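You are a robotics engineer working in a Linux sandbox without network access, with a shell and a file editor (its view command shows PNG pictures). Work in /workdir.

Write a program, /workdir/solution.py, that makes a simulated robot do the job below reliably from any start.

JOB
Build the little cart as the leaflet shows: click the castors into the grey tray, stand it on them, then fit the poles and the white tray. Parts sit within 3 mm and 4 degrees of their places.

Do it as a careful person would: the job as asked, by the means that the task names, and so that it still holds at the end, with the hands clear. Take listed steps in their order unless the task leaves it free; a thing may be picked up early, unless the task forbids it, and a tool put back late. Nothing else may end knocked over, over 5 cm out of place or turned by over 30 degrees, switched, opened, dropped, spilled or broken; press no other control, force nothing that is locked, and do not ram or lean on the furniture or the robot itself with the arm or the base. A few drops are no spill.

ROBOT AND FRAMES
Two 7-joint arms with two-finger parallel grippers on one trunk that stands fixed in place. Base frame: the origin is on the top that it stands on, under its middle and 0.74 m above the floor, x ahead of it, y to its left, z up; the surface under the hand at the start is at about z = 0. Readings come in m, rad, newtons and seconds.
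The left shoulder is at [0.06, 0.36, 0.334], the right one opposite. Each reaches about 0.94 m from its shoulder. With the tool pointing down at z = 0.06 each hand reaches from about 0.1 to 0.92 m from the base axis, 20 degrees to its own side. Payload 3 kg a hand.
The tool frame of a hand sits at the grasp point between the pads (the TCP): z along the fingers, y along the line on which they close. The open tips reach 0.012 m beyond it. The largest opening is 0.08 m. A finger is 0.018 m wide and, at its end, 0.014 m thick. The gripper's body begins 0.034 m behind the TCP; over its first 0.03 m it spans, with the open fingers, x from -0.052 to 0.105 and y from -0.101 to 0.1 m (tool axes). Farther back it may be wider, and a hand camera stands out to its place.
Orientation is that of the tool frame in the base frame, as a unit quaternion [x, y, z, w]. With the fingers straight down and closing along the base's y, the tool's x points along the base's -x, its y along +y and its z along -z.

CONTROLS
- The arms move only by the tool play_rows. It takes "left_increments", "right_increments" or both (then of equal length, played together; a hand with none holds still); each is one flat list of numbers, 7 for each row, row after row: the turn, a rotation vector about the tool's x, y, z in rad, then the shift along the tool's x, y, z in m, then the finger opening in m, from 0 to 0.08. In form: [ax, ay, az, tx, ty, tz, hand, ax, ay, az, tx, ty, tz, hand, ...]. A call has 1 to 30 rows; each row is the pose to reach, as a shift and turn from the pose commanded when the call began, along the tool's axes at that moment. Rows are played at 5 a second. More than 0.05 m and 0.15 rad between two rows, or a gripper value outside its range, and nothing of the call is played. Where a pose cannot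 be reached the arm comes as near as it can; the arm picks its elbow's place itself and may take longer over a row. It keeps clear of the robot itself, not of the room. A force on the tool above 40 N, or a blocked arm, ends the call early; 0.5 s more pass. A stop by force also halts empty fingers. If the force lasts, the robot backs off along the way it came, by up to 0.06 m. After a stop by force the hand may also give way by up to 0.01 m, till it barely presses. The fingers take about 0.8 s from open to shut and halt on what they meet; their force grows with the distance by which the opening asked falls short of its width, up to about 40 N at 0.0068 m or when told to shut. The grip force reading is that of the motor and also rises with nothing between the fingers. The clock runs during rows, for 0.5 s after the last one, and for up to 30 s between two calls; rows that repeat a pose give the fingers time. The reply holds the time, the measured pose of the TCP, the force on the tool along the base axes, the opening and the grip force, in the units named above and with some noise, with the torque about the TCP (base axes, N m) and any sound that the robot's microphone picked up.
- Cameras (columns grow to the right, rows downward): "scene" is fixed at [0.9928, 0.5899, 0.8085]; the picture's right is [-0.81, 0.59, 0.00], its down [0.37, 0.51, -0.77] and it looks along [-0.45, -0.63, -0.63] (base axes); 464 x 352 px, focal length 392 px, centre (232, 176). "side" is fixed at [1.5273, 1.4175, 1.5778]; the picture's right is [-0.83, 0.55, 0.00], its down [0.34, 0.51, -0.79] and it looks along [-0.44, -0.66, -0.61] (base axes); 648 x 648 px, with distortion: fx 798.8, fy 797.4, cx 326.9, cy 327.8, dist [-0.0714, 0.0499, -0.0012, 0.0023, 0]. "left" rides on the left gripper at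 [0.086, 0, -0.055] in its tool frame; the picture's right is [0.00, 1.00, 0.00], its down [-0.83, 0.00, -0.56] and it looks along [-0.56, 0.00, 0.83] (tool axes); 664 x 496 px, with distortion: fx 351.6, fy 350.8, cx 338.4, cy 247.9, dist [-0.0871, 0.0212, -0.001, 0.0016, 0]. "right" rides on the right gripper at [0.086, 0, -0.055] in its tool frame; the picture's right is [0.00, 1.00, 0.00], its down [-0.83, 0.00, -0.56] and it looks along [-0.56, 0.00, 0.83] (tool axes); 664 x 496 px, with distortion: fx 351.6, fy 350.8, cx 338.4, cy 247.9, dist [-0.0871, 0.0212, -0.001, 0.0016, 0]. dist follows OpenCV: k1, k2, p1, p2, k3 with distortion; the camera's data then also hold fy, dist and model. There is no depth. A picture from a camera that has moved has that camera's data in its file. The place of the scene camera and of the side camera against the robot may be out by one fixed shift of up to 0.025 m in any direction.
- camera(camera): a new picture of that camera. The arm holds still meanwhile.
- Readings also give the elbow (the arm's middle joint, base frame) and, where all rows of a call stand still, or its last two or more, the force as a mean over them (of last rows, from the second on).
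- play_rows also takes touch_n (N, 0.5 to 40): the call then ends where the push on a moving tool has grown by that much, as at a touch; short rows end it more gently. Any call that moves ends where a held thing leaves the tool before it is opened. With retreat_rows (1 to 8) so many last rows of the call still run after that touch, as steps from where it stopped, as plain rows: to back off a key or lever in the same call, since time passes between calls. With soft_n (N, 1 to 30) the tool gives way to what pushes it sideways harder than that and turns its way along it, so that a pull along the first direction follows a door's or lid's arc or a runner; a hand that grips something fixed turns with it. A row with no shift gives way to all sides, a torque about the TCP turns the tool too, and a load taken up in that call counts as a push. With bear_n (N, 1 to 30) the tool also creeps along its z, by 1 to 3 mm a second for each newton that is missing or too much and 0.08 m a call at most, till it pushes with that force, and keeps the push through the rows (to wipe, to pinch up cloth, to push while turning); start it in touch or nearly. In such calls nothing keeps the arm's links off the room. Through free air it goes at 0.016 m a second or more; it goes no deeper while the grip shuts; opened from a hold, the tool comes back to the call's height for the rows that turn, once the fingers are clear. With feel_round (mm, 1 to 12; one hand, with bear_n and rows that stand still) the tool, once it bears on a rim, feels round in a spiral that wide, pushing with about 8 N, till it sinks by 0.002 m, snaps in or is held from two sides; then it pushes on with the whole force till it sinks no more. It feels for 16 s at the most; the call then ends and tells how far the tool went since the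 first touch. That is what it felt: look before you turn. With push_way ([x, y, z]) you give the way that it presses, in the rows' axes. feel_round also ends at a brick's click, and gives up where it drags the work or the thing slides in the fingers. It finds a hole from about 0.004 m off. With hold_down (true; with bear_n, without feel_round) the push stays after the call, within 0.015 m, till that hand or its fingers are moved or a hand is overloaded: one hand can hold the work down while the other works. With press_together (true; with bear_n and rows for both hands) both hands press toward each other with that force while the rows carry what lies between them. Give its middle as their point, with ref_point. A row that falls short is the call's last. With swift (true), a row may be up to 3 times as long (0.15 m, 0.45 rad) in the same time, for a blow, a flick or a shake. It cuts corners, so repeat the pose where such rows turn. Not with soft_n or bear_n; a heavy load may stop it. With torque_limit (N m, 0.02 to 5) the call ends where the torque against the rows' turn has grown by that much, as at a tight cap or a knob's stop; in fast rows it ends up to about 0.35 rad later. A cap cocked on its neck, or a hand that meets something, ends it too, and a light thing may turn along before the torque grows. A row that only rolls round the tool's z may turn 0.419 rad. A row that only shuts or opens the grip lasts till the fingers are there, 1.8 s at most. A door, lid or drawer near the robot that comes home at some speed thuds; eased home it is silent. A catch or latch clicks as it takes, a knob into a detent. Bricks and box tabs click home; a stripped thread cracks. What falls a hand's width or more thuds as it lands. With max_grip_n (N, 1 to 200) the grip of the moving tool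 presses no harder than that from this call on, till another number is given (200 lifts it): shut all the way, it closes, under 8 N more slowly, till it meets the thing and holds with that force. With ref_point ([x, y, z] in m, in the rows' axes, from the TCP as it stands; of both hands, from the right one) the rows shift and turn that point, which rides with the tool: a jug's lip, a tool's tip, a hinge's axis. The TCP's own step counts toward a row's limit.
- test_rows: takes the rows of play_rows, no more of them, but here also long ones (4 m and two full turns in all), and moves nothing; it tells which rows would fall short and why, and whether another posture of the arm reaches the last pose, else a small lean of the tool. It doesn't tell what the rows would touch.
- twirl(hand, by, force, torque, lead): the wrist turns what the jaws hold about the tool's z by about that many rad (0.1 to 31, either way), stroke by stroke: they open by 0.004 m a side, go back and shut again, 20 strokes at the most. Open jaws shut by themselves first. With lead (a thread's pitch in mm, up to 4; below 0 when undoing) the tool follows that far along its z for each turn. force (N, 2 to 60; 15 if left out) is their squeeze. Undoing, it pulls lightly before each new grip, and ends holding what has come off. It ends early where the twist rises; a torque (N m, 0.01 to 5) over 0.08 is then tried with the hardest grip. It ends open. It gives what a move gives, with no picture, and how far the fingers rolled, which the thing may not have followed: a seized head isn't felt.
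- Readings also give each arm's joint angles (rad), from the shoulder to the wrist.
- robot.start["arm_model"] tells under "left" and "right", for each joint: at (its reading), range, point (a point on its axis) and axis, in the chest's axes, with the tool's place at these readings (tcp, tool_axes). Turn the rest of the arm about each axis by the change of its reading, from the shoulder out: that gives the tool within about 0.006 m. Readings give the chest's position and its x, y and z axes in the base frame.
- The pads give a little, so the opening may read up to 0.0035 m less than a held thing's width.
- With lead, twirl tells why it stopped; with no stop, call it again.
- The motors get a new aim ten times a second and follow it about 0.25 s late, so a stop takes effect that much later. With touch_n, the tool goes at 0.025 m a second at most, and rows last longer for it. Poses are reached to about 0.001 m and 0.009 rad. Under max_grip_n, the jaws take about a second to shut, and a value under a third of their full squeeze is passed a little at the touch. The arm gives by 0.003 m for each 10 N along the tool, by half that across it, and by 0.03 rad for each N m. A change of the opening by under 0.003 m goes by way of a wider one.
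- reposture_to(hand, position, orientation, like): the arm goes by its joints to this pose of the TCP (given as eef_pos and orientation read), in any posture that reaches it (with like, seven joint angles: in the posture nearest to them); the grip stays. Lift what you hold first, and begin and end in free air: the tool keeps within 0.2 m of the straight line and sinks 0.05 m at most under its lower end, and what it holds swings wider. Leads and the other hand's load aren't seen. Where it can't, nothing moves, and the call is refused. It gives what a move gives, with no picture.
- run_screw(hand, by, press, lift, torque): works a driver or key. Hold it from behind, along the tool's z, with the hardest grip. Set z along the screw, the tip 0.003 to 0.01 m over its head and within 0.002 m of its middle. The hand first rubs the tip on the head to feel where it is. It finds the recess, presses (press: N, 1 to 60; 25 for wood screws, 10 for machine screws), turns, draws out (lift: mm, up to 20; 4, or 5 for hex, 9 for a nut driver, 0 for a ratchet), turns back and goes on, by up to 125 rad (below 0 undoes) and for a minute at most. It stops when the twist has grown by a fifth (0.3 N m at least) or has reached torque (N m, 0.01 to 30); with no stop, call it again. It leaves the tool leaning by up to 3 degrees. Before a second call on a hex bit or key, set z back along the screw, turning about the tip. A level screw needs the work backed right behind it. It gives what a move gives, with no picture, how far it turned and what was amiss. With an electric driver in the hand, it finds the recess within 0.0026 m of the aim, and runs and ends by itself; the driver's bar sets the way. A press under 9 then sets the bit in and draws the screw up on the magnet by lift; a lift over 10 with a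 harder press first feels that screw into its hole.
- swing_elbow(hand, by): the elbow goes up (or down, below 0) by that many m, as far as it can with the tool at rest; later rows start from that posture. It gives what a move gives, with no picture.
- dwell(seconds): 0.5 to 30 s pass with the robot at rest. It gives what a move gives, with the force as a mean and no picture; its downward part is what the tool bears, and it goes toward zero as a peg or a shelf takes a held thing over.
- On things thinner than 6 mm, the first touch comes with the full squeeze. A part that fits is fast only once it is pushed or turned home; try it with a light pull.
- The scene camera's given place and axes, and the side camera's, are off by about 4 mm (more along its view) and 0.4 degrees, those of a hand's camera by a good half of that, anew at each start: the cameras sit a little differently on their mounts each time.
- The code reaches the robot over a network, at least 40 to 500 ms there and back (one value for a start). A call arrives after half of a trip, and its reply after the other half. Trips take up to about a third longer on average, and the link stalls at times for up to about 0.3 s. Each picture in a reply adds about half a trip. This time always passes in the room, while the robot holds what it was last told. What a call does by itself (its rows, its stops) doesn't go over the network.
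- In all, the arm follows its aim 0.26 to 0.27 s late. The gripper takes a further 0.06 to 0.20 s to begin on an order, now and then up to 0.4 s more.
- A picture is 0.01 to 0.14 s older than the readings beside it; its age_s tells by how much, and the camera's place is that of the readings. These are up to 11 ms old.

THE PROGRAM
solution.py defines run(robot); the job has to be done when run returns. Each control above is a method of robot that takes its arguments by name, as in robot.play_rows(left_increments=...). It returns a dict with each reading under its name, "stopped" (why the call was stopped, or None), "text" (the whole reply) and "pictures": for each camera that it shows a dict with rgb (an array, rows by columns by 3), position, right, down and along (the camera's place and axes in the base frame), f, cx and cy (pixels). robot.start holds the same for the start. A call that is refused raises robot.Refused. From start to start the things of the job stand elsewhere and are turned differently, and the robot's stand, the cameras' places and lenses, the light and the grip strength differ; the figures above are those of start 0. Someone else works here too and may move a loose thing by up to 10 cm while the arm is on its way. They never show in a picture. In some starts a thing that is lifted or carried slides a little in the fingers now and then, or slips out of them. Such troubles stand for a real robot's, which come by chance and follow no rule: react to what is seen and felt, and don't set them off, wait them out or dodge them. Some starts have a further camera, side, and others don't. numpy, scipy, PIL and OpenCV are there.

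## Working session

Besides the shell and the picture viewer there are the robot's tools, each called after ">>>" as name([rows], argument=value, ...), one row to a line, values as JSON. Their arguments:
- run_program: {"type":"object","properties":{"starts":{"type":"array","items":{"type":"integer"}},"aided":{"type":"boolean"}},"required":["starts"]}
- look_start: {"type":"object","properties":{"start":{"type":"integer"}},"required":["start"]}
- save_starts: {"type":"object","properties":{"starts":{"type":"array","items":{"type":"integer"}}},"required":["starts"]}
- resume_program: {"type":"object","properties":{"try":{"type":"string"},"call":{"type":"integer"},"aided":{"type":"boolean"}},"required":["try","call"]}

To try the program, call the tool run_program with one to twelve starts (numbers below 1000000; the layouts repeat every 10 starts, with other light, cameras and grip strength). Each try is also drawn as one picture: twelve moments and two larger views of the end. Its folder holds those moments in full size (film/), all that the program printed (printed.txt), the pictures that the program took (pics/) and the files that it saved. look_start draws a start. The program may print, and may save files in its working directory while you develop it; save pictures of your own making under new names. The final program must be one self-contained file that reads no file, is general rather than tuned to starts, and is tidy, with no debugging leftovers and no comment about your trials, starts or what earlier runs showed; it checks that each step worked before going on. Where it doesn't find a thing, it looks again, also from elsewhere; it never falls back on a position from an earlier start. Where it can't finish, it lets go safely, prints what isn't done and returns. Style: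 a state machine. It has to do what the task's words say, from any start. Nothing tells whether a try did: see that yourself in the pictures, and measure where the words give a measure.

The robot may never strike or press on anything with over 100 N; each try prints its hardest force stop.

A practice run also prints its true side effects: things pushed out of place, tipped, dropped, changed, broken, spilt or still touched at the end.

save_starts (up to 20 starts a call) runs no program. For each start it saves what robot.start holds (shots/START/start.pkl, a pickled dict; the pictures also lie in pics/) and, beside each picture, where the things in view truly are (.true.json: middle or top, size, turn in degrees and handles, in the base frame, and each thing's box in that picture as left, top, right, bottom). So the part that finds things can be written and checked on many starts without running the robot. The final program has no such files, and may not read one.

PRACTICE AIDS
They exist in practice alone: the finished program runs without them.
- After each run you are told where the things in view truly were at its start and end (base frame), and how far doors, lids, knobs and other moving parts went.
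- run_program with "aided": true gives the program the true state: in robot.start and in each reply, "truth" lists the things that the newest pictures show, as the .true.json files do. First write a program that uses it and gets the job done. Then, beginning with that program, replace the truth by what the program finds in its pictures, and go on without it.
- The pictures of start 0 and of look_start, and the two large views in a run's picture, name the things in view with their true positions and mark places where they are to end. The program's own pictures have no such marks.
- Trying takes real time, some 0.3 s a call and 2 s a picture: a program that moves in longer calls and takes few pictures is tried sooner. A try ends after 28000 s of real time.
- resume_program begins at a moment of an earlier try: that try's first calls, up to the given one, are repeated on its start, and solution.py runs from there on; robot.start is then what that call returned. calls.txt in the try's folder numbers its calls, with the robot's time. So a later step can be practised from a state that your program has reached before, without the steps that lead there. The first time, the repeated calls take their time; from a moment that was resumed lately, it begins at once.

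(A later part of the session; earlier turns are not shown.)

```bash
cd /workdir && cat src/h_job.py
```

```text
# --------------------------------------------------------------------------------- job

CASTOR_AT_REST = [pose(0.0225 * Z, turn(Y, angle)) for angle in (85, -135)]
CART_PLACE = np.array([0.49, -0.07])
HANDOVER_PLACES = [(0.48, 0.04, 0.27), (0.48, 0.04, 0.31), (0.52, 0.0, 0.31), (0.45, 0.08, 0.33)]
SURVEY_PLACES = [(0.52, 0.0, 0), (0.44, 0.08, 0), (0.60, -0.05, 0), (0.50, 0.05, 30)]
ON_END = turn(X, -90) @ turn(Z, 90)


class Job:
    """The state machine.  Each state does one step and returns the next state."""

    MOST_STEPS = 400
    MOST_SETBACKS = 8

    def __init__(self, robot):
        self.rig, self.scene = Rig(robot), Scene()
        self.left, self.right = self.rig.left, self.rig.right
        self.calibrated = self.built = False
        self.overview = []
        self.part = self.grasp = self.seat = None
        self.last_part, self.failed_picks = None, []
        self.misses = self.snags = self.setbacks = 0

    def run(self, state=None):
        state = state or self.survey
        for _ in range(self.MOST_STEPS):
            try:
                state = state()
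            except Trouble as trouble:
                self.setbacks += 1
                print(f"{state.__name__}: {trouble}")
                state = self.recover if self.setbacks <= self.MOST_SETBACKS else None
            if state is None:
                break
        self.finish()

    # ---- moving and looking

    def rest(self, arm):
        """Take an arm to its own side of the table; tells whether there was a way."""
        target = tool([0.45, 0.47 * arm.sign - 0.04, 0.38], -45 * arm.sign)
        return gap_between(arm.aim, target)[0] < 0.02 or arm.try_travel(target, self.scene.obstacles())

    def use(self, arm):
        """Get the other arm out of the way of this one."""
        if not (self.rest(arm.other) or self.rest(arm) and self.rest(arm.other)):
            raise Trouble(f"the {arm.other.side} arm has no clear way to its side")
        return arm

    def arms_for(self, point):
        """Both arms, the handier one first."""
        return (self.left, self.right) if point[1] > 0.1 else (self.right, self.left)

    def look_from(self, arm, position, yaw, pitch):
        """A picture from this place of the camera, in a list that is empty if there is no way there."""
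        there = arm.try_travel(camera_pose(position, yaw, pitch), self.scene.obstacles(), least_room=0.02)
        return [arm.look()] if there else []

    def look_toward(self, arm, point, screens, choices, earlier=()):
        """The same for the first choice of distance, yaw and pitch that gives a new and open view of a point."""
        probes = point + 0.02 * np.array([Z, Z + X, Z - X, Z + Y, Z - Y])
        for distance, yaw, pitch in choices:
            looks = tool((0, 0, 0), yaw, pitch)[:3, :3] @ turn(Y, 8) @ CAMERA_LOOKS
            eye = point - distance * looks
            if hidden(screens, eye, probes).any() or any(angle_between(looks, point - p.eye) < 20 for p in earlier):
                continue
            for picture in self.look_from(arm, eye, yaw, pitch):
                return [picture]
        return []

    def look_at(self, arm, point, distance, count=1):
        """Pictures of what is at a point, from different directions above it; fewer if there are no more open views."""
        screens, pictures = [solid for solid in self.scene.screens() if solid.distance(point) > 0.015], []
        for _ in range(count):
            choices = itertools.product(distance + np.array([0, 0.06, 0.13, 0.2]),
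                                        yaw_of(arm.aim) + np.array([0, 60, -60, 120, -120, 180]), (22, 0, 45))
            pictures += self.look_toward(arm, point, screens, choices, pictures)
        return pictures

    def look_round(self, arm, point, distance):
        """Pictures of a point from above and from four sides."""
        return [picture for yaw in (-60, 30, 120, 210) for picture in self.look_toward(
            arm, point, [], itertools.product((distance, distance + 0.07), (yaw, yaw - 25, yaw + 25), (0, 12)))]

    def side_views(self, arm, point):
        """Pictures of a point from the arm's own side of the table, from low down and from higher up."""
        yaws = -arm.sign * np.array([90, 65, 115, 40])
        return [picture for pitch in (-35, -10)
                for picture in self.look_toward(arm, point, [], itertools.product((0.38, 0.31, 0.46), yaws, [pitch]))]

    # ---- taking stock

    def survey(self):
        """Look at the whole table; after each further setback from other places.  A hand with a part keeps still."""
        x, aside, yaw = SURVEY_PLACES[max(self.setbacks - 1, 0) % len(SURVEY_PLACES)]
        busy = self.part.holder if self.part else None
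        pictures = []
        for arm, places in ((self.left, (0.05, 0.32)), (self.right, (-0.53, -0.25))):
            if arm is busy:
                continue
            if not busy and (arm is self.right or self.scene.things):
                self.use(arm)
            own = [picture for y in places for picture in self.look_from(arm, (x, y + aside, 0.48), yaw, 32)]
            if arm.lens.table is None and own:
                arm.lens.learn_colours(own)
            pictures += own
        if busy:
            pictures += self.side_views(busy.other, self.scene.grey.centre * (1, 1, 0))
        if not pictures:
            raise Trouble("neither camera gets over the table")
        self.overview = pictures
        self.scene.update(pictures)
        return self.decide if self.calibrated else self.calibrate_cameras

    def calibrate_cameras(self):
        grey = self.scene.grey
        for arm in (self.right, self.left):
            self.use(arm)
            pictures = []
            for offset, yaw, pitch in (((0, 0, 0.34), 0, 25), ((-0.11, 0, 0.28), 0, 0), ((0, 0.07, 0.35), 90, 15),
                                       ((0.1, 0, 0.28), 160, 0), ((0, 0, 0.34), 160, 25)):
                position = grey.centre + np.array(offset) * (1, arm.sign, 1)
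                pictures += self.look_from(arm, position, -arm.sign * yaw, pitch)
            if len(pictures) < 3:
                raise Trouble(f"the {arm.side} camera gets too few views of the grey tray")
            before = arm.lens.correction
            frame, share = calibrate(arm.lens, pictures, grey.model, grey.frame)
            print("calibrated", share)
            if share < 0.75:
                arm.lens.correction = before
                raise Trouble("the views of the grey tray disagree")
            grey.put(frame, None)
        self.calibrated = True
        self.scene.update(self.overview)
        return self.decide

    def decide(self):
        """Go on with the part in hand, or with the first step of the leaflet that is not done."""
        scene, grey = self.scene, self.scene.grey
        if self.part is grey and not scene.upright:
            return self.hand_over
        if self.part:
            return self.place
        if len(scene.on(grey, "castor")) < 4:
            return self.fetch_castor
        if not scene.upright:
            return self.fetch_grey_tray
        if len(scene.on(grey, "pole")) < 4:
            return self.fetch_pole if scene.count("pole") >= 4 else self.seek_pole
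        return self.inspect if scene.white.carrier is grey else self.fetch_white_tray

    # ---- where a part may go

    def seats_for(self, part):
        """The seats of a part in the cart, and then those from which it can be taken anew."""
        scene, grey, board = self.scene, self.scene.grey, self.scene.board
        if part.kind == "castor":
            return [[Seat(grey, frame, 0.012, 10.0, 2 * (grey.frame @ frame)[0, 3])
                     for frame in scene.free_seats(grey, CART_CASTOR_SEATS)],
                    self.table_seats(part, 0.05, [frame for rest in CASTOR_AT_REST for frame in spun(rest, 45)])]
        if part.kind == "pole":
            return [self.pole_seats(grey, CART_POLE_SEATS, SOCKET_DEPTH), self.pole_seats(board, BOARD_POLE_SEATS, 0.03)]
        if part is scene.white:
            return [[Seat(grey, frame, WHITE_SOCKET_DEPTH, 5.0) for frame in spun(pose(TOP_ABOVE_CART * Z), 180)]]
        if scene.upright:
            return [self.table_seats(part, 0.11, spun(pose(CART_HEIGHT * Z, turn(Z, 90)), 180), CART_PLACE)]
        return [[Seat(None, pose(place, ON_END) @ twin, cost=rank)
                 for rank, place in enumerate(HANDOVER_PLACES) for twin in (pose(), HALF_TURN)]]

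    def pole_seats(self, carrier, frames, depth):
        return [Seat(carrier, turned @ pose(rotation=turn(X, end)), depth, 6.0, 2 * (carrier.frame @ frame)[0, 3])
                for frame in self.scene.free_seats(carrier, frames) for turned in spun(frame, 30) for end in (0, 180)]

    def table_seats(self, part, radius, stances, near=None):
        """Seats on the table where the part has room all round."""
        left_out = [part] + self.scene.on(part)
        near = part.centre if near is None else near
        skin = apply(inverse(part.frame), skin_of(self.scene.whole(part), 0.014))
        around = [solid for solid in self.scene.obstacles(*left_out) if solid is not TABLE]
        seats = []
        for spot, stance in itertools.product(self.scene.clear_spots(radius, near, left_out, 15 if part.kind == 'castor' else 5)[:14], stances):
            frame = shifted(stance, [*spot, 0])
            room = clearance(around, apply(frame, skin), 0.04)
            if room > 0.012:
                seats.append(Seat(None, frame, cost=5 * np.linalg.norm(spot - near[:2]) + 30 * (0.04 - room)))
        return seats

    def planner(self, arm, part):
        most_tilt = 56 if part.kind == "castor" else 95
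        return Planner(self.scene, arm, part, self.grasps_for(part), self.seats_for(part), most_tilt, self.failed_picks)

    def grasps_for(self, part):
        if part is self.scene.grey:
            return rib_grasps()
        return {"castor": castor_grasps, "pole": pole_grasps, "white tray": lambda: wall_grasps(0.0)}[part.kind]()

    # ---- fetching

    def fetch_castor(self):
        """Those on the board go first, which makes room for the loose ones."""
        scene = self.scene
        for stray in sorted(scene.on(None, "stray"), key=lambda thing: -thing.centre[0]):
            if scene.count("castor") < 4 and not scene.on(scene.board, "castor"):
                self.identify(stray)
        return self.fetch(scene.on(scene.board, "castor") + scene.on(None, "castor"), "castor")

    def identify(self, stray):
        arm = self.use(self.arms_for(stray.centre)[0])
        pictures = self.look_at(arm, stray.centre, 0.22, 2)
        frame, share = locate_castor(stray.centre, pictures, self.scene.screens(stray)) if pictures else (stray.frame, 0)
        print("stray", stray.centre, frame[:3, 3], frame[:3, 2], share)
        if share > SURE:
            stray.kind, stray.model = "castor", CASTOR
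            stray.put(frame, None)
        else:
            stray.kind = "unknown"

    def fetch_grey_tray(self):
        grey = self.scene.grey
        arm = self.use(self.right)
        if not self.scene.stays(grey, self.look_at(arm, grey.centre + 0.04 * Z, 0.29)):
            raise Trouble("the grey tray is not where it was")
        return self.fetch([grey], grey.kind, [self.right])

    def seek_pole(self):
        """Look for a lost pole round whatever is not explained, then in the grey tray, then at the board."""
        scene = self.scene
        places = [thing.centre for thing in scene.things if thing.kind in ("stray", "unknown")]
        scene.unknown = [anything_below(0.25)]
        for place in places[:2] + [scene.grey.centre, scene.board.centre, scene.white.centre]:
            arm = self.use(self.arms_for(place)[0])
            pictures = self.look_round(arm, place * (1, 1, 0) + 0.06 * Z, 0.42)
            guess = scene.guess_pole(pictures)
            if guess is not None and scene.enter_pole(guess, pictures + self.look_at(arm, guess[:3, 3], 0.28, 2)):
                scene.unknown = []
                return self.decide
        raise Trouble("a pole is not found")

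    def fetch_pole(self):
        return self.fetch(self.scene.on(None, "pole") + self.scene.on(self.scene.board, "pole"), "pole")

    def fetch_white_tray(self):
        return self.fetch([self.scene.white], "white tray")

    def fetch(self, parts, name, arms=None):
        if not parts:
            raise Trouble(f"no further {name} is found")
        for rank, part in itertools.product(range(len(arms or "lr")), parts):
            arm = self.use((arms or self.arms_for(part.centre))[rank])
            plan = self.planner(arm, part).choose(part.frame)
            if plan:
                print("plan", arm.side, part.kind, part.centre, "tilts", round(tilt(part.frame @ plan.grasp.frame)), round(tilt(seat_frame(plan.seat) @ plan.grasp.frame)), plan.grasp.cost, seat_frame(plan.seat)[:3, 3])
                self.seat, self.misses, self.snags = plan.seat, 0, 0
                self.failed_picks.append(part.frame @ plan.grasp.frame)
                if self.take(arm, part, plan.grasp):
                    self.failed_picks = []
                return self.decide
        self.failed_picks = []
        raise Trouble(f"there is no way to take a {name}")

    def take(self, arm, part, grasp):
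        """Come down on a part, making sure on the way that it is still there, and lift it.

        Tells whether the way to it was still clear after these closer looks.
        """
        scene = self.scene
        arm.opening = grasp.opening
        sigmas = FLAT if part in (scene.grey, scene.white) else NEAR
        for height in (0.14, LIFT):
            target = part.frame @ grasp.frame
            if arm.try_travel(shifted(target, height * Z), scene.obstacles(), [target] * (height == LIFT), 0.1 * height):
                picture = arm.look()
                if picture.inside(picture.project(part.centre), 30) and not scene.confirm(part, [picture], sigmas):
                    raise Trouble(f"the {part.kind} is not where it was")
        target = part.frame @ grasp.frame
        if not arm.try_travel(shifted(target, LIFT * Z), scene.obstacles(), [target]):
            return False
        if arm.feel(target, 4) and gap_between(arm.tool, target)[0] > 0.004:
            arm.shift(LIFT * Z, 0.01)
            raise Trouble(f"the fingers met something above the {part.kind}")
        self.close_on(arm, part, grasp)
        arm.shift(LIFT * Z, 0.008)
        self.check_grip()
        return True

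    def close_on(self, arm, part, grasp):
        frame, width = part.frame, arm.grip(0.0)
        if not max(0.7 * grasp.width - 0.002, 0.001) < width < grasp.width + 0.005:
            arm.grip(grasp.opening)
            raise Trouble(f"the fingers did not close on the {part.kind}")
        part.put(frame, arm)
        part.local[1, 3] = inverse(grasp.frame)[1, 3]
        self.part, self.grasp = part, grasp._replace(width=width)
        self.note_hold()

    def note_hold(self):
        arm = self.part.holder
        arm.load = [solid.moved(inverse(arm.tool)) for solid in self.scene.whole(self.part)]
        self.grasp = self.grasp._replace(frame=inverse(self.part.local))

    def holds(self):
        return self.part.holder.width > max(0.6 * self.grasp.width, 0.001)

    def check_grip(self):
        if not self.holds():
            raise Trouble(f"the {self.part.kind} has slipped out of the fingers")

    def check_hold(self, pictures):
        """See how the part lies in the fingers now: it may have slid out a little, or else sideways, or turned."""
        self.check_grip()
        part, hand = self.part, self.part.holder.tool
        pictures, screens = [picture.of_the_load() for picture in pictures], self.scene.screens() + self.scene.riding(part)
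        outward = [pose(z * Z) for z in (0, 0.007, 0.014, 0.021)]
        otherwise = [slide @ change for slide in outward for change in
                     [pose(x * X) for x in (-0.016, -0.008, 0.008, 0.016)]
                     + [pose(rotation=turn(axis, angle)) for axis in (Y, Z) for angle in (-18, 18)]]
        fits = []
        for changes, enough in ((outward[:1], 0.8), (outward[1:], 0.74), (otherwise, 0.58)):
            fits += [fit(part.model, hand @ change @ part.local, pictures, IN_HAND, 0.004, screens, hand) for change in changes]
            best = max(fits, key=lambda found: found[1] - gap_between(found[0], part.frame)[1] / 300)[0]
            frame, share = fit(part.model, best, pictures, IN_HAND, 0.002, screens, hand)
            print("    hold", len(fits), round(share, 2), np.round((inverse(hand) @ frame - part.local)[:3, 3] * 1000, 1), round(gap_between(frame, part.frame)[1], 1))
            if share > enough:
                part.put(frame, part.holder)
                self.note_hold()
                return
        raise Trouble(f"it does not show how the {part.kind} lies in the fingers")

    # ---- placing

    def choose_seat(self):
        """The seat that was planned for the part in hand, or another if that one no longer does."""
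        arm, planner = self.part.holder, self.planner(self.part.holder, self.part)
        if not (self.seat and np.isfinite(planner.strain(self.grasp, seat_frame(self.seat)))
                and planner.carries(arm.aim, arm.joints, self.grasp, self.seat)):
            plan = planner.choose(held=self.grasp)
            if plan is None:
                raise Trouble(f"there is no way to put the {self.part.kind} anywhere")
            self.seat = plan.seat
            print("new seat", seat_frame(self.seat)[:3, 3])
        return self.seat

    def hand_over(self):
        """Hold the grey tray on end, and take it from its open side with the left hand."""
        scene, grey, giver, taker = self.scene, self.scene.grey, self.right, self.left
        self.use(giver).travel(shifted(seat_frame(self.choose_seat()) @ self.grasp.frame, HOVER * Z), scene.obstacles())
        self.check_grip()
        grasp = max(wall_grasps(GREY_RIM), key=lambda g: (grey.frame @ g.frame)[0, 3] - 0.01 * (grey.frame @ g.frame)[2, 0])
        taker.opening = grasp.opening
        facing = grey.frame @ grasp.frame @ pose(inverse(grasp.frame)[:3, 3] * Y - 0.2 * Z)
        taker.travel(facing, scene.obstacles())
        grey.model = GREY_UPRIGHT
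        try:
            self.check_hold([taker.look()])
            taker.move(grey.frame @ grasp.frame @ pose(-0.05 * Z), 0.02)
            self.check_hold([taker.look()])
            target = grey.frame @ grasp.frame
            if taker.feel(target, 4) and gap_between(taker.tool, target)[0] > 0.004:
                raise Trouble("the left fingers met something before the wall of the grey tray")
            self.close_on(taker, grey, grasp)
        except Trouble:
            grey.model = GREY_BELLY_UP
            taker.move(taker.aim @ pose(-0.06 * Z), 0.02)
            raise
        giver.load, self.seat = [], None
        giver.grip(0.04)
        giver.move(giver.aim @ pose(-0.1 * Z), 0.02)
        return self.decide

    def place(self):
        """Bring the part in hand over its seat, look, and lower it until it is home.

        The other hand's camera is called in for a tray, for a pole held aslant, and after a miss.
        """
        scene, part, arm = self.scene, self.part, self.use(self.part.holder)
        self.check_grip()
        seat = self.choose_seat()
        goal = seat_frame(seat) @ self.grasp.frame
        arm.travel(shifted(goal, (seat.depth + HOVER) * Z), scene.obstacles(), [goal])
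        self.check_grip()
        if part.kind == "castor" and seat.carrier is None:
            return self.set_down
        is_tray = part in (scene.grey, scene.white)
        pictures = [] if is_tray else [arm.look()]
        if is_tray or self.misses or part.kind == "pole" and tilt(arm.aim) > 20:
            pictures += self.side_views(arm.other, seat_frame(seat)[:3, 3] - 0.04 * Z)
        self.misses += 1
        self.check_hold(pictures)
        if seat.carrier and not scene.confirm(seat.carrier, pictures):
            raise Trouble(f"the {seat.carrier.kind} is not where it was")
        if part is scene.white:
            for pole in scene.on(scene.grey, "pole"):
                before = pole.frame
                print("  pole", scene.confirm_standing(pole, pictures), apply(pole.frame, 0.09 * Z * np.sign(pole.frame[2, 2])) - apply(before, 0.09 * Z * np.sign(before[2, 2])), pole.local[:3, 3])
        distance, angle = gap_between(goal, seat_frame(seat) @ self.grasp.frame)
        if distance < 0.012 and angle < 8 and self.lower(seat):
            self.let_go(seat)
            return self.decide
        if self.misses % 4 == 0:
            raise Trouble(f"the {part.kind} does not go home")
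        return self.place

    def lower(self, seat):
        """Lower the part into its seat; tells whether it is home."""
        arm = self.part.holder
        goal = seat_frame(seat) @ self.grasp.frame
        arm.move(shifted(goal, (seat.depth + HOVER) * Z), 0.01)
        arm.feel(shifted(goal, (seat.depth + 0.005) * Z), 3)
        print("  miss", np.round((arm.tool - goal)[:3, 3] * 1000, 1))
        arm.heard_click = False
        arm.feel(shifted(goal, -(0.003 if seat.depth else 0.015) * Z), seat.force, 0.002)
        high = arm.tool[2, 3] - goal[2, 3]
        print("  high", round(high * 1000, 1), arm.heard_click, arm.read("wrist_force"))
        self.check_grip()
        must_click = self.part.kind == "castor" and seat.carrier is self.scene.grey
        if arm.heard_click if must_click else high < (0.004 if seat.depth else 0.012):
            return True
        arm.move(shifted(goal, (seat.depth + HOVER) * Z), 0.008)
        return False

    def release(self, frame, carrier):
        """Open the hand that has the part, which is then at this pose."""
        arm = self.part.holder
        self.part.put(frame, carrier)
        self.last_part, self.part, self.seat, arm.load = self.part, None, None, []
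        arm.grip(self.grasp.opening)
        return arm

    def let_go(self, seat):
        if self.scene.grey in (self.part, seat.carrier):
            self.setbacks = 0
        self.release(seat_frame(seat), seat.carrier).shift(LIFT * Z, 0.02)

    # ---- ending

    def inspect(self):
        """See that the white tray is down on all four poles."""
        scene, white = self.scene, self.scene.white
        pictures = self.side_views(self.use(self.arms_for(white.centre)[0]), white.centre - 0.04 * Z)
        if not (scene.confirm(scene.grey, pictures) and scene.confirm(white, pictures, TILTED)):
            raise Trouble("the cart is not where it was")
        print("  gaps", self.gaps() * 1000, white.local[:3, 3])
        self.built = self.gaps().max() < 0.0025
        return None if self.built else self.press_white_tray

    def gaps(self):
        """How far the white tray stands above its place at each corner."""
        return apply(self.scene.white.local, POSTS)[:, 2] - TOP_ABOVE_CART

    def press_white_tray(self):
        """Press on the corner that stands highest.  If that has not helped, the tray is fitted anew."""
        scene, white = self.scene, self.scene.white
        self.misses += 1
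        if self.misses % 4 == 0:
            white.put(white.frame, None)
            return self.decide
        corner = apply(white.frame, POSTS)[self.gaps().argmax()]
        arm = self.use(self.arms_for(corner)[0])
        arm.grip(0.0)
        arm.travel(tool(corner + 0.03 * Z, yaw_of(arm.aim)), scene.obstacles())
        arm.feel(shifted(arm.aim, -0.045 * Z), 15)
        arm.shift(0.04 * Z)
        return self.inspect

    def recover(self):
        """Give up a part that is no longer in the fingers, put down one that keeps giving trouble, and take stock anew."""
        if self.part and not self.holds():
            self.release(self.part.frame, None)
            self.scene.things.remove(self.last_part)
        self.scene.unknown = [] if self.part else [anything_below(0.09 if self.scene.count("pole") == 4 else 0.25)]
        self.snags += 1
        return self.set_down if self.part and self.snags > 1 else self.survey

    def set_down(self):
        """Put the part in hand where it can be taken anew: a pole in the board, or else on the table."""
        scene, part, arm = self.scene, self.part, self.use(self.part.holder)
        stances = [frame @ part.local for frame in spun(tool((0, 0, 0), yaw_of(arm.aim)), 45)]
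        skin = apply(inverse(part.frame), skin_of(scene.whole(part), 0.01))
        seats = self.table_seats(part, 0.05, [pose(-(skin @ s[2, :3]).min() * Z, s[:3, :3]) for s in stances])
        seats.sort(key=lambda seat: seat.cost)
        if part.kind == "pole":
            seats = self.pole_seats(scene.board, BOARD_POLE_SEATS, 0.03) + seats
        if self.seat and self.seat.carrier is None and part.kind == "castor":
            seats.insert(0, self.seat)
        planner = self.planner(arm, part)
        for seat in seats:
            goal = seat_frame(seat) @ self.grasp.frame
            if (np.isfinite(planner.strain(self.grasp, seat_frame(seat)))
                    and arm.try_travel(shifted(goal, (seat.depth + HOVER) * Z), scene.obstacles(), [goal]) and self.lower(seat)):
                self.let_go(seat)
                return self.survey
        raise Trouble(f"there is no place to put the {part.kind} down")

    def finish(self):
        """Leave the hands empty and clear of the work, and tell how far the job has got."""
        self.scene.unknown = []
        steps = [self.set_down] * bool(self.part and self.holds())
        for step in steps + [lambda: self.rest(self.use(self.right))]:
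            try:
                step()
            except Trouble as trouble:
                print(f"finish: {trouble}")
        scene = self.scene
        undone = [(len(scene.on(scene.grey, "castor")) < 4, "clicking in the castors"),
                  (not scene.upright, "standing the grey tray on its castors"),
                  (len(scene.on(scene.grey, "pole")) < 4, "fitting the poles"),
                  (True, "fitting the white tray")]
        print("The cart is built." if self.built else "Not done: " + ", ".join(step for open_, step in undone if open_) + ".")


def run(robot):
    Job(robot).run()
```

```bash
cd /workdir && cat src/e_arms.py src/g_planning.py
```

```text
# -------------------------------------------------------------------------------- arms

class Chain:
    """The joints of one arm, to foresee what it reaches and where its links will be."""

    # Balls that cover the right forearm: from the wrist's middle, along the forearm and along the wrist's axis.
    FOREARM = np.array([(-0.37, 0), (-0.31, 0), (-0.25, 0), (-0.19, 0.03), (-0.13, 0.06), (-0.065, 0.075),
                        (0, 0.08), (0, 0.035), (0, -0.005)])
    RADIUS = 0.065

    def __init__(self, model, chest, tool_pose):
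        self.at = np.array(model["at"])
        self.low, self.high = np.array(model["range"]).T + [[0.06], [-0.06]]
        self.points = apply(chest, model["point"])
        self.axes = unit(np.array(model["axis"]) @ chest[:3, :3].T)
        self.tool = tool_pose
        self.mirror = np.sign(self.axes[4] @ (self.points[4] - self.points[3]))

    def forward(self, joints):
        frame, points, directions = np.eye(4), [], []
        for point, axis, change in zip(self.points, self.axes, joints - self.at):
            points.append(frame[:3, :3] @ point + frame[:3, 3])
            directions.append(frame[:3, :3] @ axis)
            rotation = cv2.Rodrigues(axis * change)[0]
            frame = frame @ pose(point - rotation @ point, rotation)
        return frame @ self.tool, np.array(points), np.array(directions)

    def follow(self, poses, joints):
        """The joint angles at each pose of a path, or None if the arm falls short."""
        postures = []
        for target in poses:
            for _ in range(12):
                frame, points, directions = self.forward(joints)
                miss = np.r_[target[:3, 3] - frame[:3, 3], 0.3 * rotation_vector(target[:3, :3] @ frame[:3, :3].T)]
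                if miss @ miss < 0.002 ** 2:
                    break
                freedom = np.clip(np.minimum(joints - self.low, self.high - joints) / 0.3, 0.15, 1)
                slopes = np.vstack([np.cross(directions, frame[:3, 3] - points).T, 0.3 * directions.T]) * freedom
                step = freedom * (slopes.T @ np.linalg.solve(slopes @ slopes.T + 2e-4 * np.eye(6), miss))
                joints = np.clip(joints + step / max(1.0, np.abs(step).max() / 0.3), self.low, self.high)
            else:
                return None
            postures.append(joints)
        return postures

    def postures(self, target):
        """Fresh joint angles that reach a pose: with the elbow up, then ever farther to either side."""
        for swing in (0.0, 0.6, -0.6, 1.2, -1.2):
            joints = np.array([-0.6 * swing, 0.3, swing, 1.8, 0.0, 1.25, (self.low[6] + self.high[6]) / 2])
            frame, points, directions = self.forward(joints)
            aside = heading(target[:3, 3] - 0.2 * target[:3, 2] - points[0]) - heading(frame[:3, 3] - points[0])
            joints[0] += np.radians(aside) * np.sign(directions[0, 2])
            frame, _, directions = self.forward(joints)
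            joints[6] += np.radians(wrapped(yaw_of(target) - yaw_of(frame))) * np.sign(directions[6, 2])
            joints = np.clip(joints, self.low, self.high)
            followed = self.follow(glide(self.forward(joints)[0], target, 0.1, 25), joints)
            if followed:
                yield followed[-1]

    def forearm(self, joints):
        _, points, directions = self.forward(joints)
        return points[4] + self.mirror * self.FOREARM @ directions[4:6]

    def at_ease(self, joints):
        """Whether the shoulder and the forearm are not twisted far, and the wrist can still turn both ways."""
        return (np.abs(joints[[0, 2, 4]]) < (1.6, 1.6, 2.4)).all() and self.low[6] + 0.03 < joints[6] < self.high[6] - 0.03

    def links(self, joints):
        _, points, directions = self.forward(joints)
        spine = np.vstack([points[1:4], points[4] + self.mirror * self.FOREARM[[0, 2, 4, 6]] @ directions[4:6]]) / MM
        wrist = (points[4] + np.outer((-0.055, 0.13), self.mirror * directions[5])) / MM
        return [rod(a, b, self.RADIUS / MM) for a, b in (*zip(spine, spine[1:]), wrist)]


HAND_SKIN = skin_of(HAND_SOLIDS, 0.012)


def hand_points(opening, load=()):
    """Points on the hand, its fingers and its load, in the tool's frame."""
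    return np.vstack([HAND_SKIN, skin_of(finger_solids(opening), 0.006)] + [solid.skin(0.014)[0] for solid in load])


def camera_pose(position, yaw, pitch):
    """The tool pose that puts the hand's camera at this position."""
    frame = tool(position, yaw, pitch)
    return shifted(frame, -frame[:3, :3] @ CAMERA_AT)


def postures_between(first, last, step):
    return list(np.linspace(first, last, int(np.abs(last - first).max() / step) + 2)[1:])


# A route is a path of the tool, then stops of pose and joint angles, and the joint angles at the end.
Route = namedtuple("Route", "path stops joints")


class Router:
    """Finds ways among the solids for an arm and for some points that ride on its tool."""

    MARGIN = 0.022
    DESCENT_STEP = 0.011
    HIGHEST = 0.56

    def __init__(self, arm, points, solids):
        self.chain, self.points = arm.chain, points
        self.solids = solids + arm.other.solids + arm.other.placed(arm.other.load)

    def room(self, poses):
        return clearance(self.solids, np.array([apply(frame, self.points) for frame in poses]), 0.03)

    def forearm_clear(self, postures):
        places = np.array([self.chain.forearm(posture) for posture in postures])
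        return clearance(self.solids, places, 0.1) > Chain.RADIUS + 0.01

    def follow(self, path, joints, watched=0):
        """The joint angles along a path, if the arm is at ease and clear from the watched pose on; else None."""
        postures = self.chain.follow(path, joints)
        fine = postures and all(map(self.chain.at_ease, postures[watched:])) and self.forearm_clear(postures[watched:])
        return postures if fine else None

    def clear(self, path, end):
        """Whether a path to or from a tight place comes no nearer to anything than that end of it must."""
        return self.room(path) > min(0.008, self.room([end])) - 0.002

    def uprights(self, start, target):
        """For ever greater heights: the way up from the start and the way down to the target, while both are clear."""
        for height in np.arange(max(start[2, 3], target[2, 3]), self.HIGHEST, 0.02):
            lifted, above = (shifted(end, (height - end[2, 3]) * Z) for end in (start, target))
            rise, descent = glide(start, lifted, 0.02, 7), [above] + glide(above, target, self.DESCENT_STEP, 7)
            if self.room([lifted, above]) >= self.MARGIN:
                if not (self.clear(rise, start) and self.clear(descent, target)):
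                    return
                yield rise, descent

    @staticmethod
    def crossings(start, end, extra_turn):
        """Level ways between two poses: straight, bowed, or round a corner with the turn before or after it."""
        straight, way = glide(start, end, 0.03, 6, extra_turn), end[:3, 3] - start[:3, 3]
        yield straight
        if np.linalg.norm(way) < 0.08:
            return
        bulge = np.sin(np.linspace(0, np.pi, len(straight) + 1)[1:])
        for bow in (0.15, -0.15, 0.3, -0.3):
            yield [shifted(frame, bow * share * np.cross(way, Z)) for frame, share in zip(straight, bulge)]
        for leg in (way * X, way * Y):
            for corner, turns in ((shifted(start, leg), (0, extra_turn)), (shifted(end, leg - way), (extra_turn, 0))):
                yield glide(start, corner, 0.03, 6, turns[0]) + glide(corner, end, 0.03, 6, turns[1])

    def direct(self, start, joints, target, then):
        """The lowest way up, across and down to the target, after which the further poses are reached."""
        spin = wrapped(yaw_of(target) - yaw_of(start))
        for extra_turn in (0.0, -360.0 * np.sign(spin)):
            if not self.follow(glide(start, target, 0.1, 30, extra_turn) + then, joints, -1 - len(then)):
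                continue
            ways = ((rise, across + descent[1:]) for rise, descent in self.uprights(start, target)
                    for across in self.crossings(rise[-1], descent[0], extra_turn) if self.room(across) >= self.MARGIN)
            for rise, onward in itertools.islice(ways, 8):
                postures = self.follow(rise + onward + then, joints, len(rise))
                if postures:
                    return Route(rise + onward, [], postures[-1])
        return None

    def way_up(self, end, joints, height):
        """A clear path up to a height, if need be aside first, and the joint angles along it; or else no move."""
        for aside in [0 * X] + [turn(Z, yaw) @ X * far for far in (0.08, 0.16) for yaw in range(0, 360, 45)]:
            porch = shifted(end, aside)
            path = [end] + glide(end, porch, 0.02, 7) + glide(porch, shifted(porch, (height - end[2, 3]) * Z), 0.02, 7)
            postures = self.room(path[-1:]) >= self.MARGIN and self.clear(path, end) and self.follow(path, joints, 2)
            if postures:
                return path, postures
        return [end], [joints]

    def by_the_joints(self, start, joints, target, then):
        """A way that goes up if it can, swings into a fresh posture, and comes down in it."""
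        arrivals = list(filter(None, (self.follow([target] + then, posture) for posture in self.chain.postures(target))))
        for height in np.arange(max(start[2, 3], target[2, 3]), self.HIGHEST, 0.1) if arrivals else ():
            rise, (*_, first) = self.way_up(start, joints, height)
            for arrival in arrivals[:3]:
                ascent, postures = self.way_up(target, arrival[0], height)
                swing = postures_between(first, postures[-1], 0.06)
                if self.forearm_clear(swing) and self.room([self.chain.forward(q)[0] for q in swing]) >= self.MARGIN:
                    stops = [(self.chain.forward(q)[0], q) for q in postures_between(first, postures[-1], 0.8)[:-1]]
                    return Route(rise[1:], stops + list(zip(ascent, postures))[::2][::-1], arrival[-1])
        return None

    def route(self, start, joints, target, then=(), least_room=0.001):
        """A direct way, or else one by the joints; or None."""
        if self.room([target]) < least_room:
            return None
        return self.direct(start, joints, target, list(then)) or self.by_the_joints(start, joints, target, list(then))


class Rig:
    """The robot and its newest readings."""

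    def __init__(self, robot):
        self.robot, self.reading = robot, robot.start
        self.left, self.right = Arm(self, "left"), Arm(self, "right")

    def call(self, control, **arguments):
        try:
            self.reading = getattr(self.robot, control)(**arguments)
        except self.robot.Refused as refusal:
            raise Trouble(f"{control} was refused: {refusal}") from refusal
        return self.reading


class Arm:
    """One arm with its gripper and its camera.  Its load is a list of solids in the tool's frame."""

    def __init__(self, rig, side):
        self.rig, self.side = rig, side
        self.sign = 1 if side == "left" else -1
        self.lens = Lens()
        self.opening = 0.08
        self.bias = np.zeros(3)
        self.load = []
        self.heard_click = False
        self.aim = self.tool
        start = rig.robot.start
        chest = pose(start["chest position"], np.array(start["chest axes"]).T)
        self.chain = Chain(start["arm_model"][side], chest, self.tool)

    def read(self, name):
        return np.array(self.rig.reading[f"{self.side}_{name}"], float)

    @property
    def other(self):
        return self.rig.right if self is self.rig.left else self.rig.left

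    @property
    def tool(self):
        return pose(self.read("eef_pos") + self.bias, Rotation.from_quat(self.read("orientation")).as_matrix())

    @property
    def width(self):
        return float(self.read("grip_width"))

    @property
    def joints(self):
        return self.read("joint angles")

    @property
    def solids(self):
        return self.placed(HAND_SOLIDS + finger_solids(self.width)) + self.chain.links(self.joints)

    def placed(self, solids):
        return [solid.moved(self.tool) for solid in solids]

    def look(self):
        """Take a picture.  The camera's place also tells the small bias of the tool's reading."""
        data = self.rig.robot.camera(camera=self.side)["pictures"][self.side]
        change = np.array(data["position"]) - apply(self.tool, CAMERA_AT)
        self.bias, self.aim = self.bias + change, shifted(self.aim, change)
        return Picture(data, self.lens, self.tool, self.placed(finger_solids(self.width)) + self.other.solids,
                       self.placed(self.load) + self.other.placed(self.other.load))

    def play(self, poses, **options):
        """Go through the poses; returns why the arm stopped early, or None.

        Rows count from the commanded pose, which is not reported.  The aim keeps track of it
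        and is drawn a little toward the measured pose after each call.
        """
        while poses:
            start, rows = self.aim, []
            for target in poses[:30]:
                change = inverse(start) @ target
                rows.append([*rotation_vector(change[:3, :3]), *change[:3, 3], self.opening])
                if np.linalg.norm(rows[-1][:3]) > 2.8:
                    break
            reply = self.rig.call("play_rows", **{f"{self.side}_increments": np.ravel(rows).tolist()}, **options)
            self.heard_click |= "snap" in reply["text"] or "click" in reply["text"]
            end, poses = poses[len(rows) - 1], poses[len(rows):]
            miss = inverse(end) @ self.tool
            miss = np.r_[miss[:3, 3], rotation_vector(miss[:3, :3])]
            if "on the row's line" in (reply["stopped"] or "") and gap_between(start, end)[1] < 1:
                way = unit(end[:3, 3] - start[:3, 3])
                self.aim = shifted(end, way * (way @ (self.tool[:3, 3] - end[:3, 3])))
                return reply["stopped"]
            if reply["stopped"] or "bear_n" in options:
                self.aim = self.tool
                return reply["stopped"]
            if np.linalg.norm(miss[:3]) > 0.012 or np.linalg.norm(miss[3:]) > 0.06:
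                self.swing_to(self.tool, self.joints)
                return "it fell short"
            self.aim = end @ twist(0.3 * miss)
        return None

    def run(self, poses, **options):
        stopped = self.play(poses, **options)
        if stopped:
            raise Trouble(f"the {self.side} arm stopped: {stopped}")

    def move(self, target, step=0.03, **options):
        self.run(glide(self.aim, target, step, 6), **options)

    def shift(self, way, step=0.03, **options):
        self.move(shifted(self.aim, way), step, **options)

    def feel(self, target, force, step=0.005):
        """Move toward the target until something is touched; tells whether something was."""
        stopped = self.play(glide(self.aim, target, step, 2), touch_n=force)
        if stopped and "force" not in stopped:
            raise Trouble(f"the {self.side} arm stopped: {stopped}")
        return bool(stopped)

    def grip(self, opening, **options):
        self.opening = opening
        self.play([self.aim] * 3, **options)
        return self.width

    def try_travel(self, target, solids, then=(), least_room=0.001):
        """Go to the target if there is a clear way; tells whether there was."""
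        route = Router(self, hand_points(max(self.opening, self.width), self.load), solids).route(
            self.aim, self.joints, target, then, least_room)
        if route is None:
            return False
        self.run(route.path)
        for frame, posture in route.stops:
            self.swing_to(frame, posture)
        return True

    def swing_to(self, frame, posture):
        reply = self.rig.call("reposture_to", hand=self.side, position=(frame[:3, 3] - self.bias).tolist(),
                              orientation=Rotation.from_matrix(frame[:3, :3]).as_quat().tolist(), like=posture.tolist())
        self.aim = self.tool
        if reply["stopped"]:
            raise Trouble(f"the {self.side} arm stopped: {reply['stopped']}")

    def travel(self, target, solids, then=()):
        if not self.try_travel(target, solids, then):
            raise Trouble(f"the {self.side} arm has no clear way")


# ---------------------------------------------------------------------------- planning

# A grasp is the tool's pose in the frame of a part; a rough one will only do to move the part to
# a clear place.  A seat is a pose of the part on a carrier (None for the table or the air), how
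# deep it goes in, and the force that tells it is home.
Grasp = namedtuple("Grasp", "frame opening width cost rough", defaults=(False,))
Seat = namedtuple("Seat", "carrier local depth force cost", defaults=(0.0, 3.0, 0.0))
Plan = namedtuple("Plan", "grasp seat")

HOVER = 0.025
LIFT = 0.045


def seat_frame(seat):
    return seat.local if seat.carrier is None else seat.carrier.frame @ seat.local


def spun(frame, step):
    """The pose turned about the vertical through its origin, all the way round."""
    return [pose(frame[:3, 3], turn(Z, yaw) @ frame[:3, :3]) for yaw in range(0, 360, step)]


def castor_grasps():
    """By the faces of the wheel from all round; where room is short, askew or by the tread."""
    grasps = []
    for angle, side in itertools.product(range(-170, 181, 10), (0, 180)):
        by_faces = pose(rotation=turn(Y, angle) @ turn(Z, side))
        grasps += [Grasp(by_faces @ pose(0.005 * Z), 0.056, WHEEL_WIDTH, 0.0),
                   Grasp(by_faces @ pose(-0.002 * Z), 0.056, WHEEL_WIDTH, 0.3),
                   Grasp(by_faces @ pose(-0.006 * Z), 0.044, WHEEL_WIDTH, 1.0)]
        grasps += [Grasp(by_faces @ pose(rotation=turn(axis, skew)) @ pose(depth * Z), 0.062, 0.042, 5.0, True)
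                   for (axis, depth), skew in itertools.product(((X, -0.01), (Z, -0.003)), (-20, 20))]
        if abs(angle) <= 90:
            by_tread = pose(rotation=turn(X, angle) @ turn(Z, side + 90)) @ pose(-0.005 * Z)
            grasps.append(Grasp(by_tread, 0.068, 0.0445, 2.0))
    return grasps


def pole_grasps():
    """Near one end: from beyond the end, or aslant as for a pole that lies."""
    grasps = []
    for end, spin in itertools.product((0, 180), range(0, 360, 30)):
        near_end = pose(rotation=turn(Y, end) @ turn(Z, spin)) @ pose((POLE_LENGTH / 2 - 0.021) * Z)
        grasps.append(Grasp(near_end @ pose(rotation=DOWN), 0.036, 2 * POLE_RADIUS, 0.0))
        for angle, side in itertools.product((60, 75, 90), (0, 180)):
            aslant = near_end @ pose(rotation=turn(Y, angle) @ DOWN @ turn(Z, side)) @ pose(-0.0075 * Z)
            grasps.append(Grasp(aslant, 0.03, 2 * POLE_RADIUS, 1.0))
    return grasps


def rib_grasps():
    """A tray that lies belly up, by one of its ribs."""
    return [Grasp(pose([along, side * RIB_Y, -GREY_HEIGHT - 0.0015], turn(Z, yaw)), 0.03, 0.004, 30 * abs(along))
            for along, side, yaw in itertools.product((0, -0.008, 0.008), (-1, 1), (0, 180))]


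def wall_grasps(rim):
    """A tray by the middle of a long wall, from its open side."""
    return [Grasp(pose([0, side * WALL_Y, rim - 0.005], turn(Z, yaw) @ DOWN), 0.036, 0.0035, 0.0)
            for side, yaw in itertools.product((-1, 1), (0, 180))]


class Planner:
    """Chooses a grasp and a seat for a part so that the hand has room at both and gets there.

    The seats come in tiers.  The first holds those where the part is to end; from a seat of a
    later tier it has to be taken anew, for a seat of an earlier one.
    """

    MOST_ROUTES = 40

    def __init__(self, scene, arm, part, grasps, tiers, most_tilt, shunned):
        self.arm, self.tiers, self.most_tilt, self.shunned = arm, tiers, most_tilt, shunned
        self.own = [solid.moved(inverse(part.frame)) for solid in scene.whole(part)]
        self.around = scene.obstacles(part, *scene.on(part))
        self.hands = {}
        self.grasps = [g for g in grasps if clearance(self.own, apply(g.frame, self.hand(g)), 0.01) > 0.0005]
        self.tables = []

    def hand(self, grasp):
        if grasp.opening not in self.hands:
            self.hands[grasp.opening] = hand_points(grasp.opening)
        return self.hands[grasp.opening]

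    def strain(self, grasp, frame):
        """A cost that grows as the open hand leans or gets less room, with the part at this pose."""
        frame = frame @ grasp.frame
        if -frame[2, 2] < np.cos(np.radians(self.most_tilt)):
            return np.inf
        room = clearance(self.around, apply(frame, self.hand(grasp)), 0.014)
        return np.inf if room < 0.0015 else ((0.014 - room) / 0.009) ** 2 + (tilt(frame) / 45) ** 2

    def table(self, tier):
        """For the seats of a tier: the strains by seat and grasp, and the cost of going on from each seat."""
        while len(self.tables) <= tier:
            seats = self.tiers[len(self.tables)]
            strains = np.array([[self.strain(grasp, frame) for grasp in self.grasps] for frame in map(seat_frame, seats)])
            strains = strains.reshape(len(seats), len(self.grasps))
            onward = np.array([seat.cost for seat in seats], float)
            if self.tables:
                ends = np.vstack([earlier + cost[:, None] for earlier, cost in self.tables]).min(0, initial=np.inf)
                onward += 2 + (strains + ends + [grasp.cost for grasp in self.grasps]).min(1, initial=np.inf)
            self.tables.append((strains, onward))
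        return self.tables[tier]

    def approach(self, start, grasp):
        """The tool's pose and the joint angles once the part is lifted, or None if the arm does not get to it."""
        arm = self.arm
        if start is None:
            return arm.aim, arm.joints
        there = start @ grasp.frame
        if any(distance < 0.03 and angle < 15 for distance, angle in (gap_between(there, other) for other in self.shunned)):
            return None
        above = shifted(there, LIFT * Z)
        route = Router(arm, self.hand(grasp), self.around).route(arm.aim, arm.joints, above, [there, above])
        return route and (above, route.joints)

    def carries(self, lifted, joints, grasp, seat):
        there = seat_frame(seat) @ grasp.frame
        load = hand_points(grasp.width, [solid.moved(inverse(grasp.frame)) for solid in self.own])
        return Router(self.arm, load, self.around).route(lifted, joints, shifted(there, (seat.depth + HOVER) * Z), [there])

    def options(self, tier, start, held):
        """The pairs of grasp and seat in a tier that leave the hand room, the cheapest first."""
        seats = self.tiers[tier]
        first = [np.inf if grasp.rough and tier == 0 else 0.0 if held else grasp.cost + self.strain(grasp, start)
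                 for grasp in ([held] if held else self.grasps)]
        if not seats or np.isinf(first).all():
            return []
        if held:
            grasps, picks = [held], self.arm.aim[None]
            onward = self.table(tier)[1] if tier else np.array([seat.cost for seat in seats])
            costs = np.array([[self.strain(held, seat_frame(seat))] for seat in seats])
        else:
            grasps, picks = self.grasps, start @ np.array([grasp.frame for grasp in self.grasps])
            strains, onward = self.table(tier)
            costs = strains + first
        puts = np.array([seat_frame(seat) for seat in seats])[:, None] @ np.array([grasp.frame for grasp in grasps])
        turns = np.abs(wrapped(yaw_of(picks) - yaw_of(self.arm.aim))) + np.abs(wrapped(yaw_of(puts) - yaw_of(picks)))
        costs = costs + onward[:, None] + turns / 900
        order = np.argsort(costs, axis=None)[:np.isfinite(costs).sum()]
        return [Plan(grasps[g], seats[s]) for s, g in zip(*np.unravel_index(order, costs.shape))]

    def choose(self, start=None, held=None, tiers=None):
        """The best plan for the part, which lies at a start pose or is held by a grasp; or None."""
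        approaches = {}
        for tier in range(len(self.tiers) if tiers is None else tiers):
            refused, dead_ends = set(), set()
            for grasp, seat in self.options(tier, start, held):
                way = grasp.frame[:3, :3].round(2).tobytes()
                if way not in approaches:
                    approaches[way] = self.approach(start, grasp)
                if not approaches[way] or (way, id(seat)) in refused or id(seat) in dead_ends:
                    continue
                if not self.carries(*approaches[way], grasp, seat):
                    refused.add((way, id(seat)))
                elif tier and not self.choose(seat_frame(seat), tiers=tier):
                    dead_ends.add(id(seat))
                else:
                    return Plan(grasp, seat)
                if len(refused) + 4 * len(dead_ends) > self.MOST_ROUTES:
                    break
        return None
```

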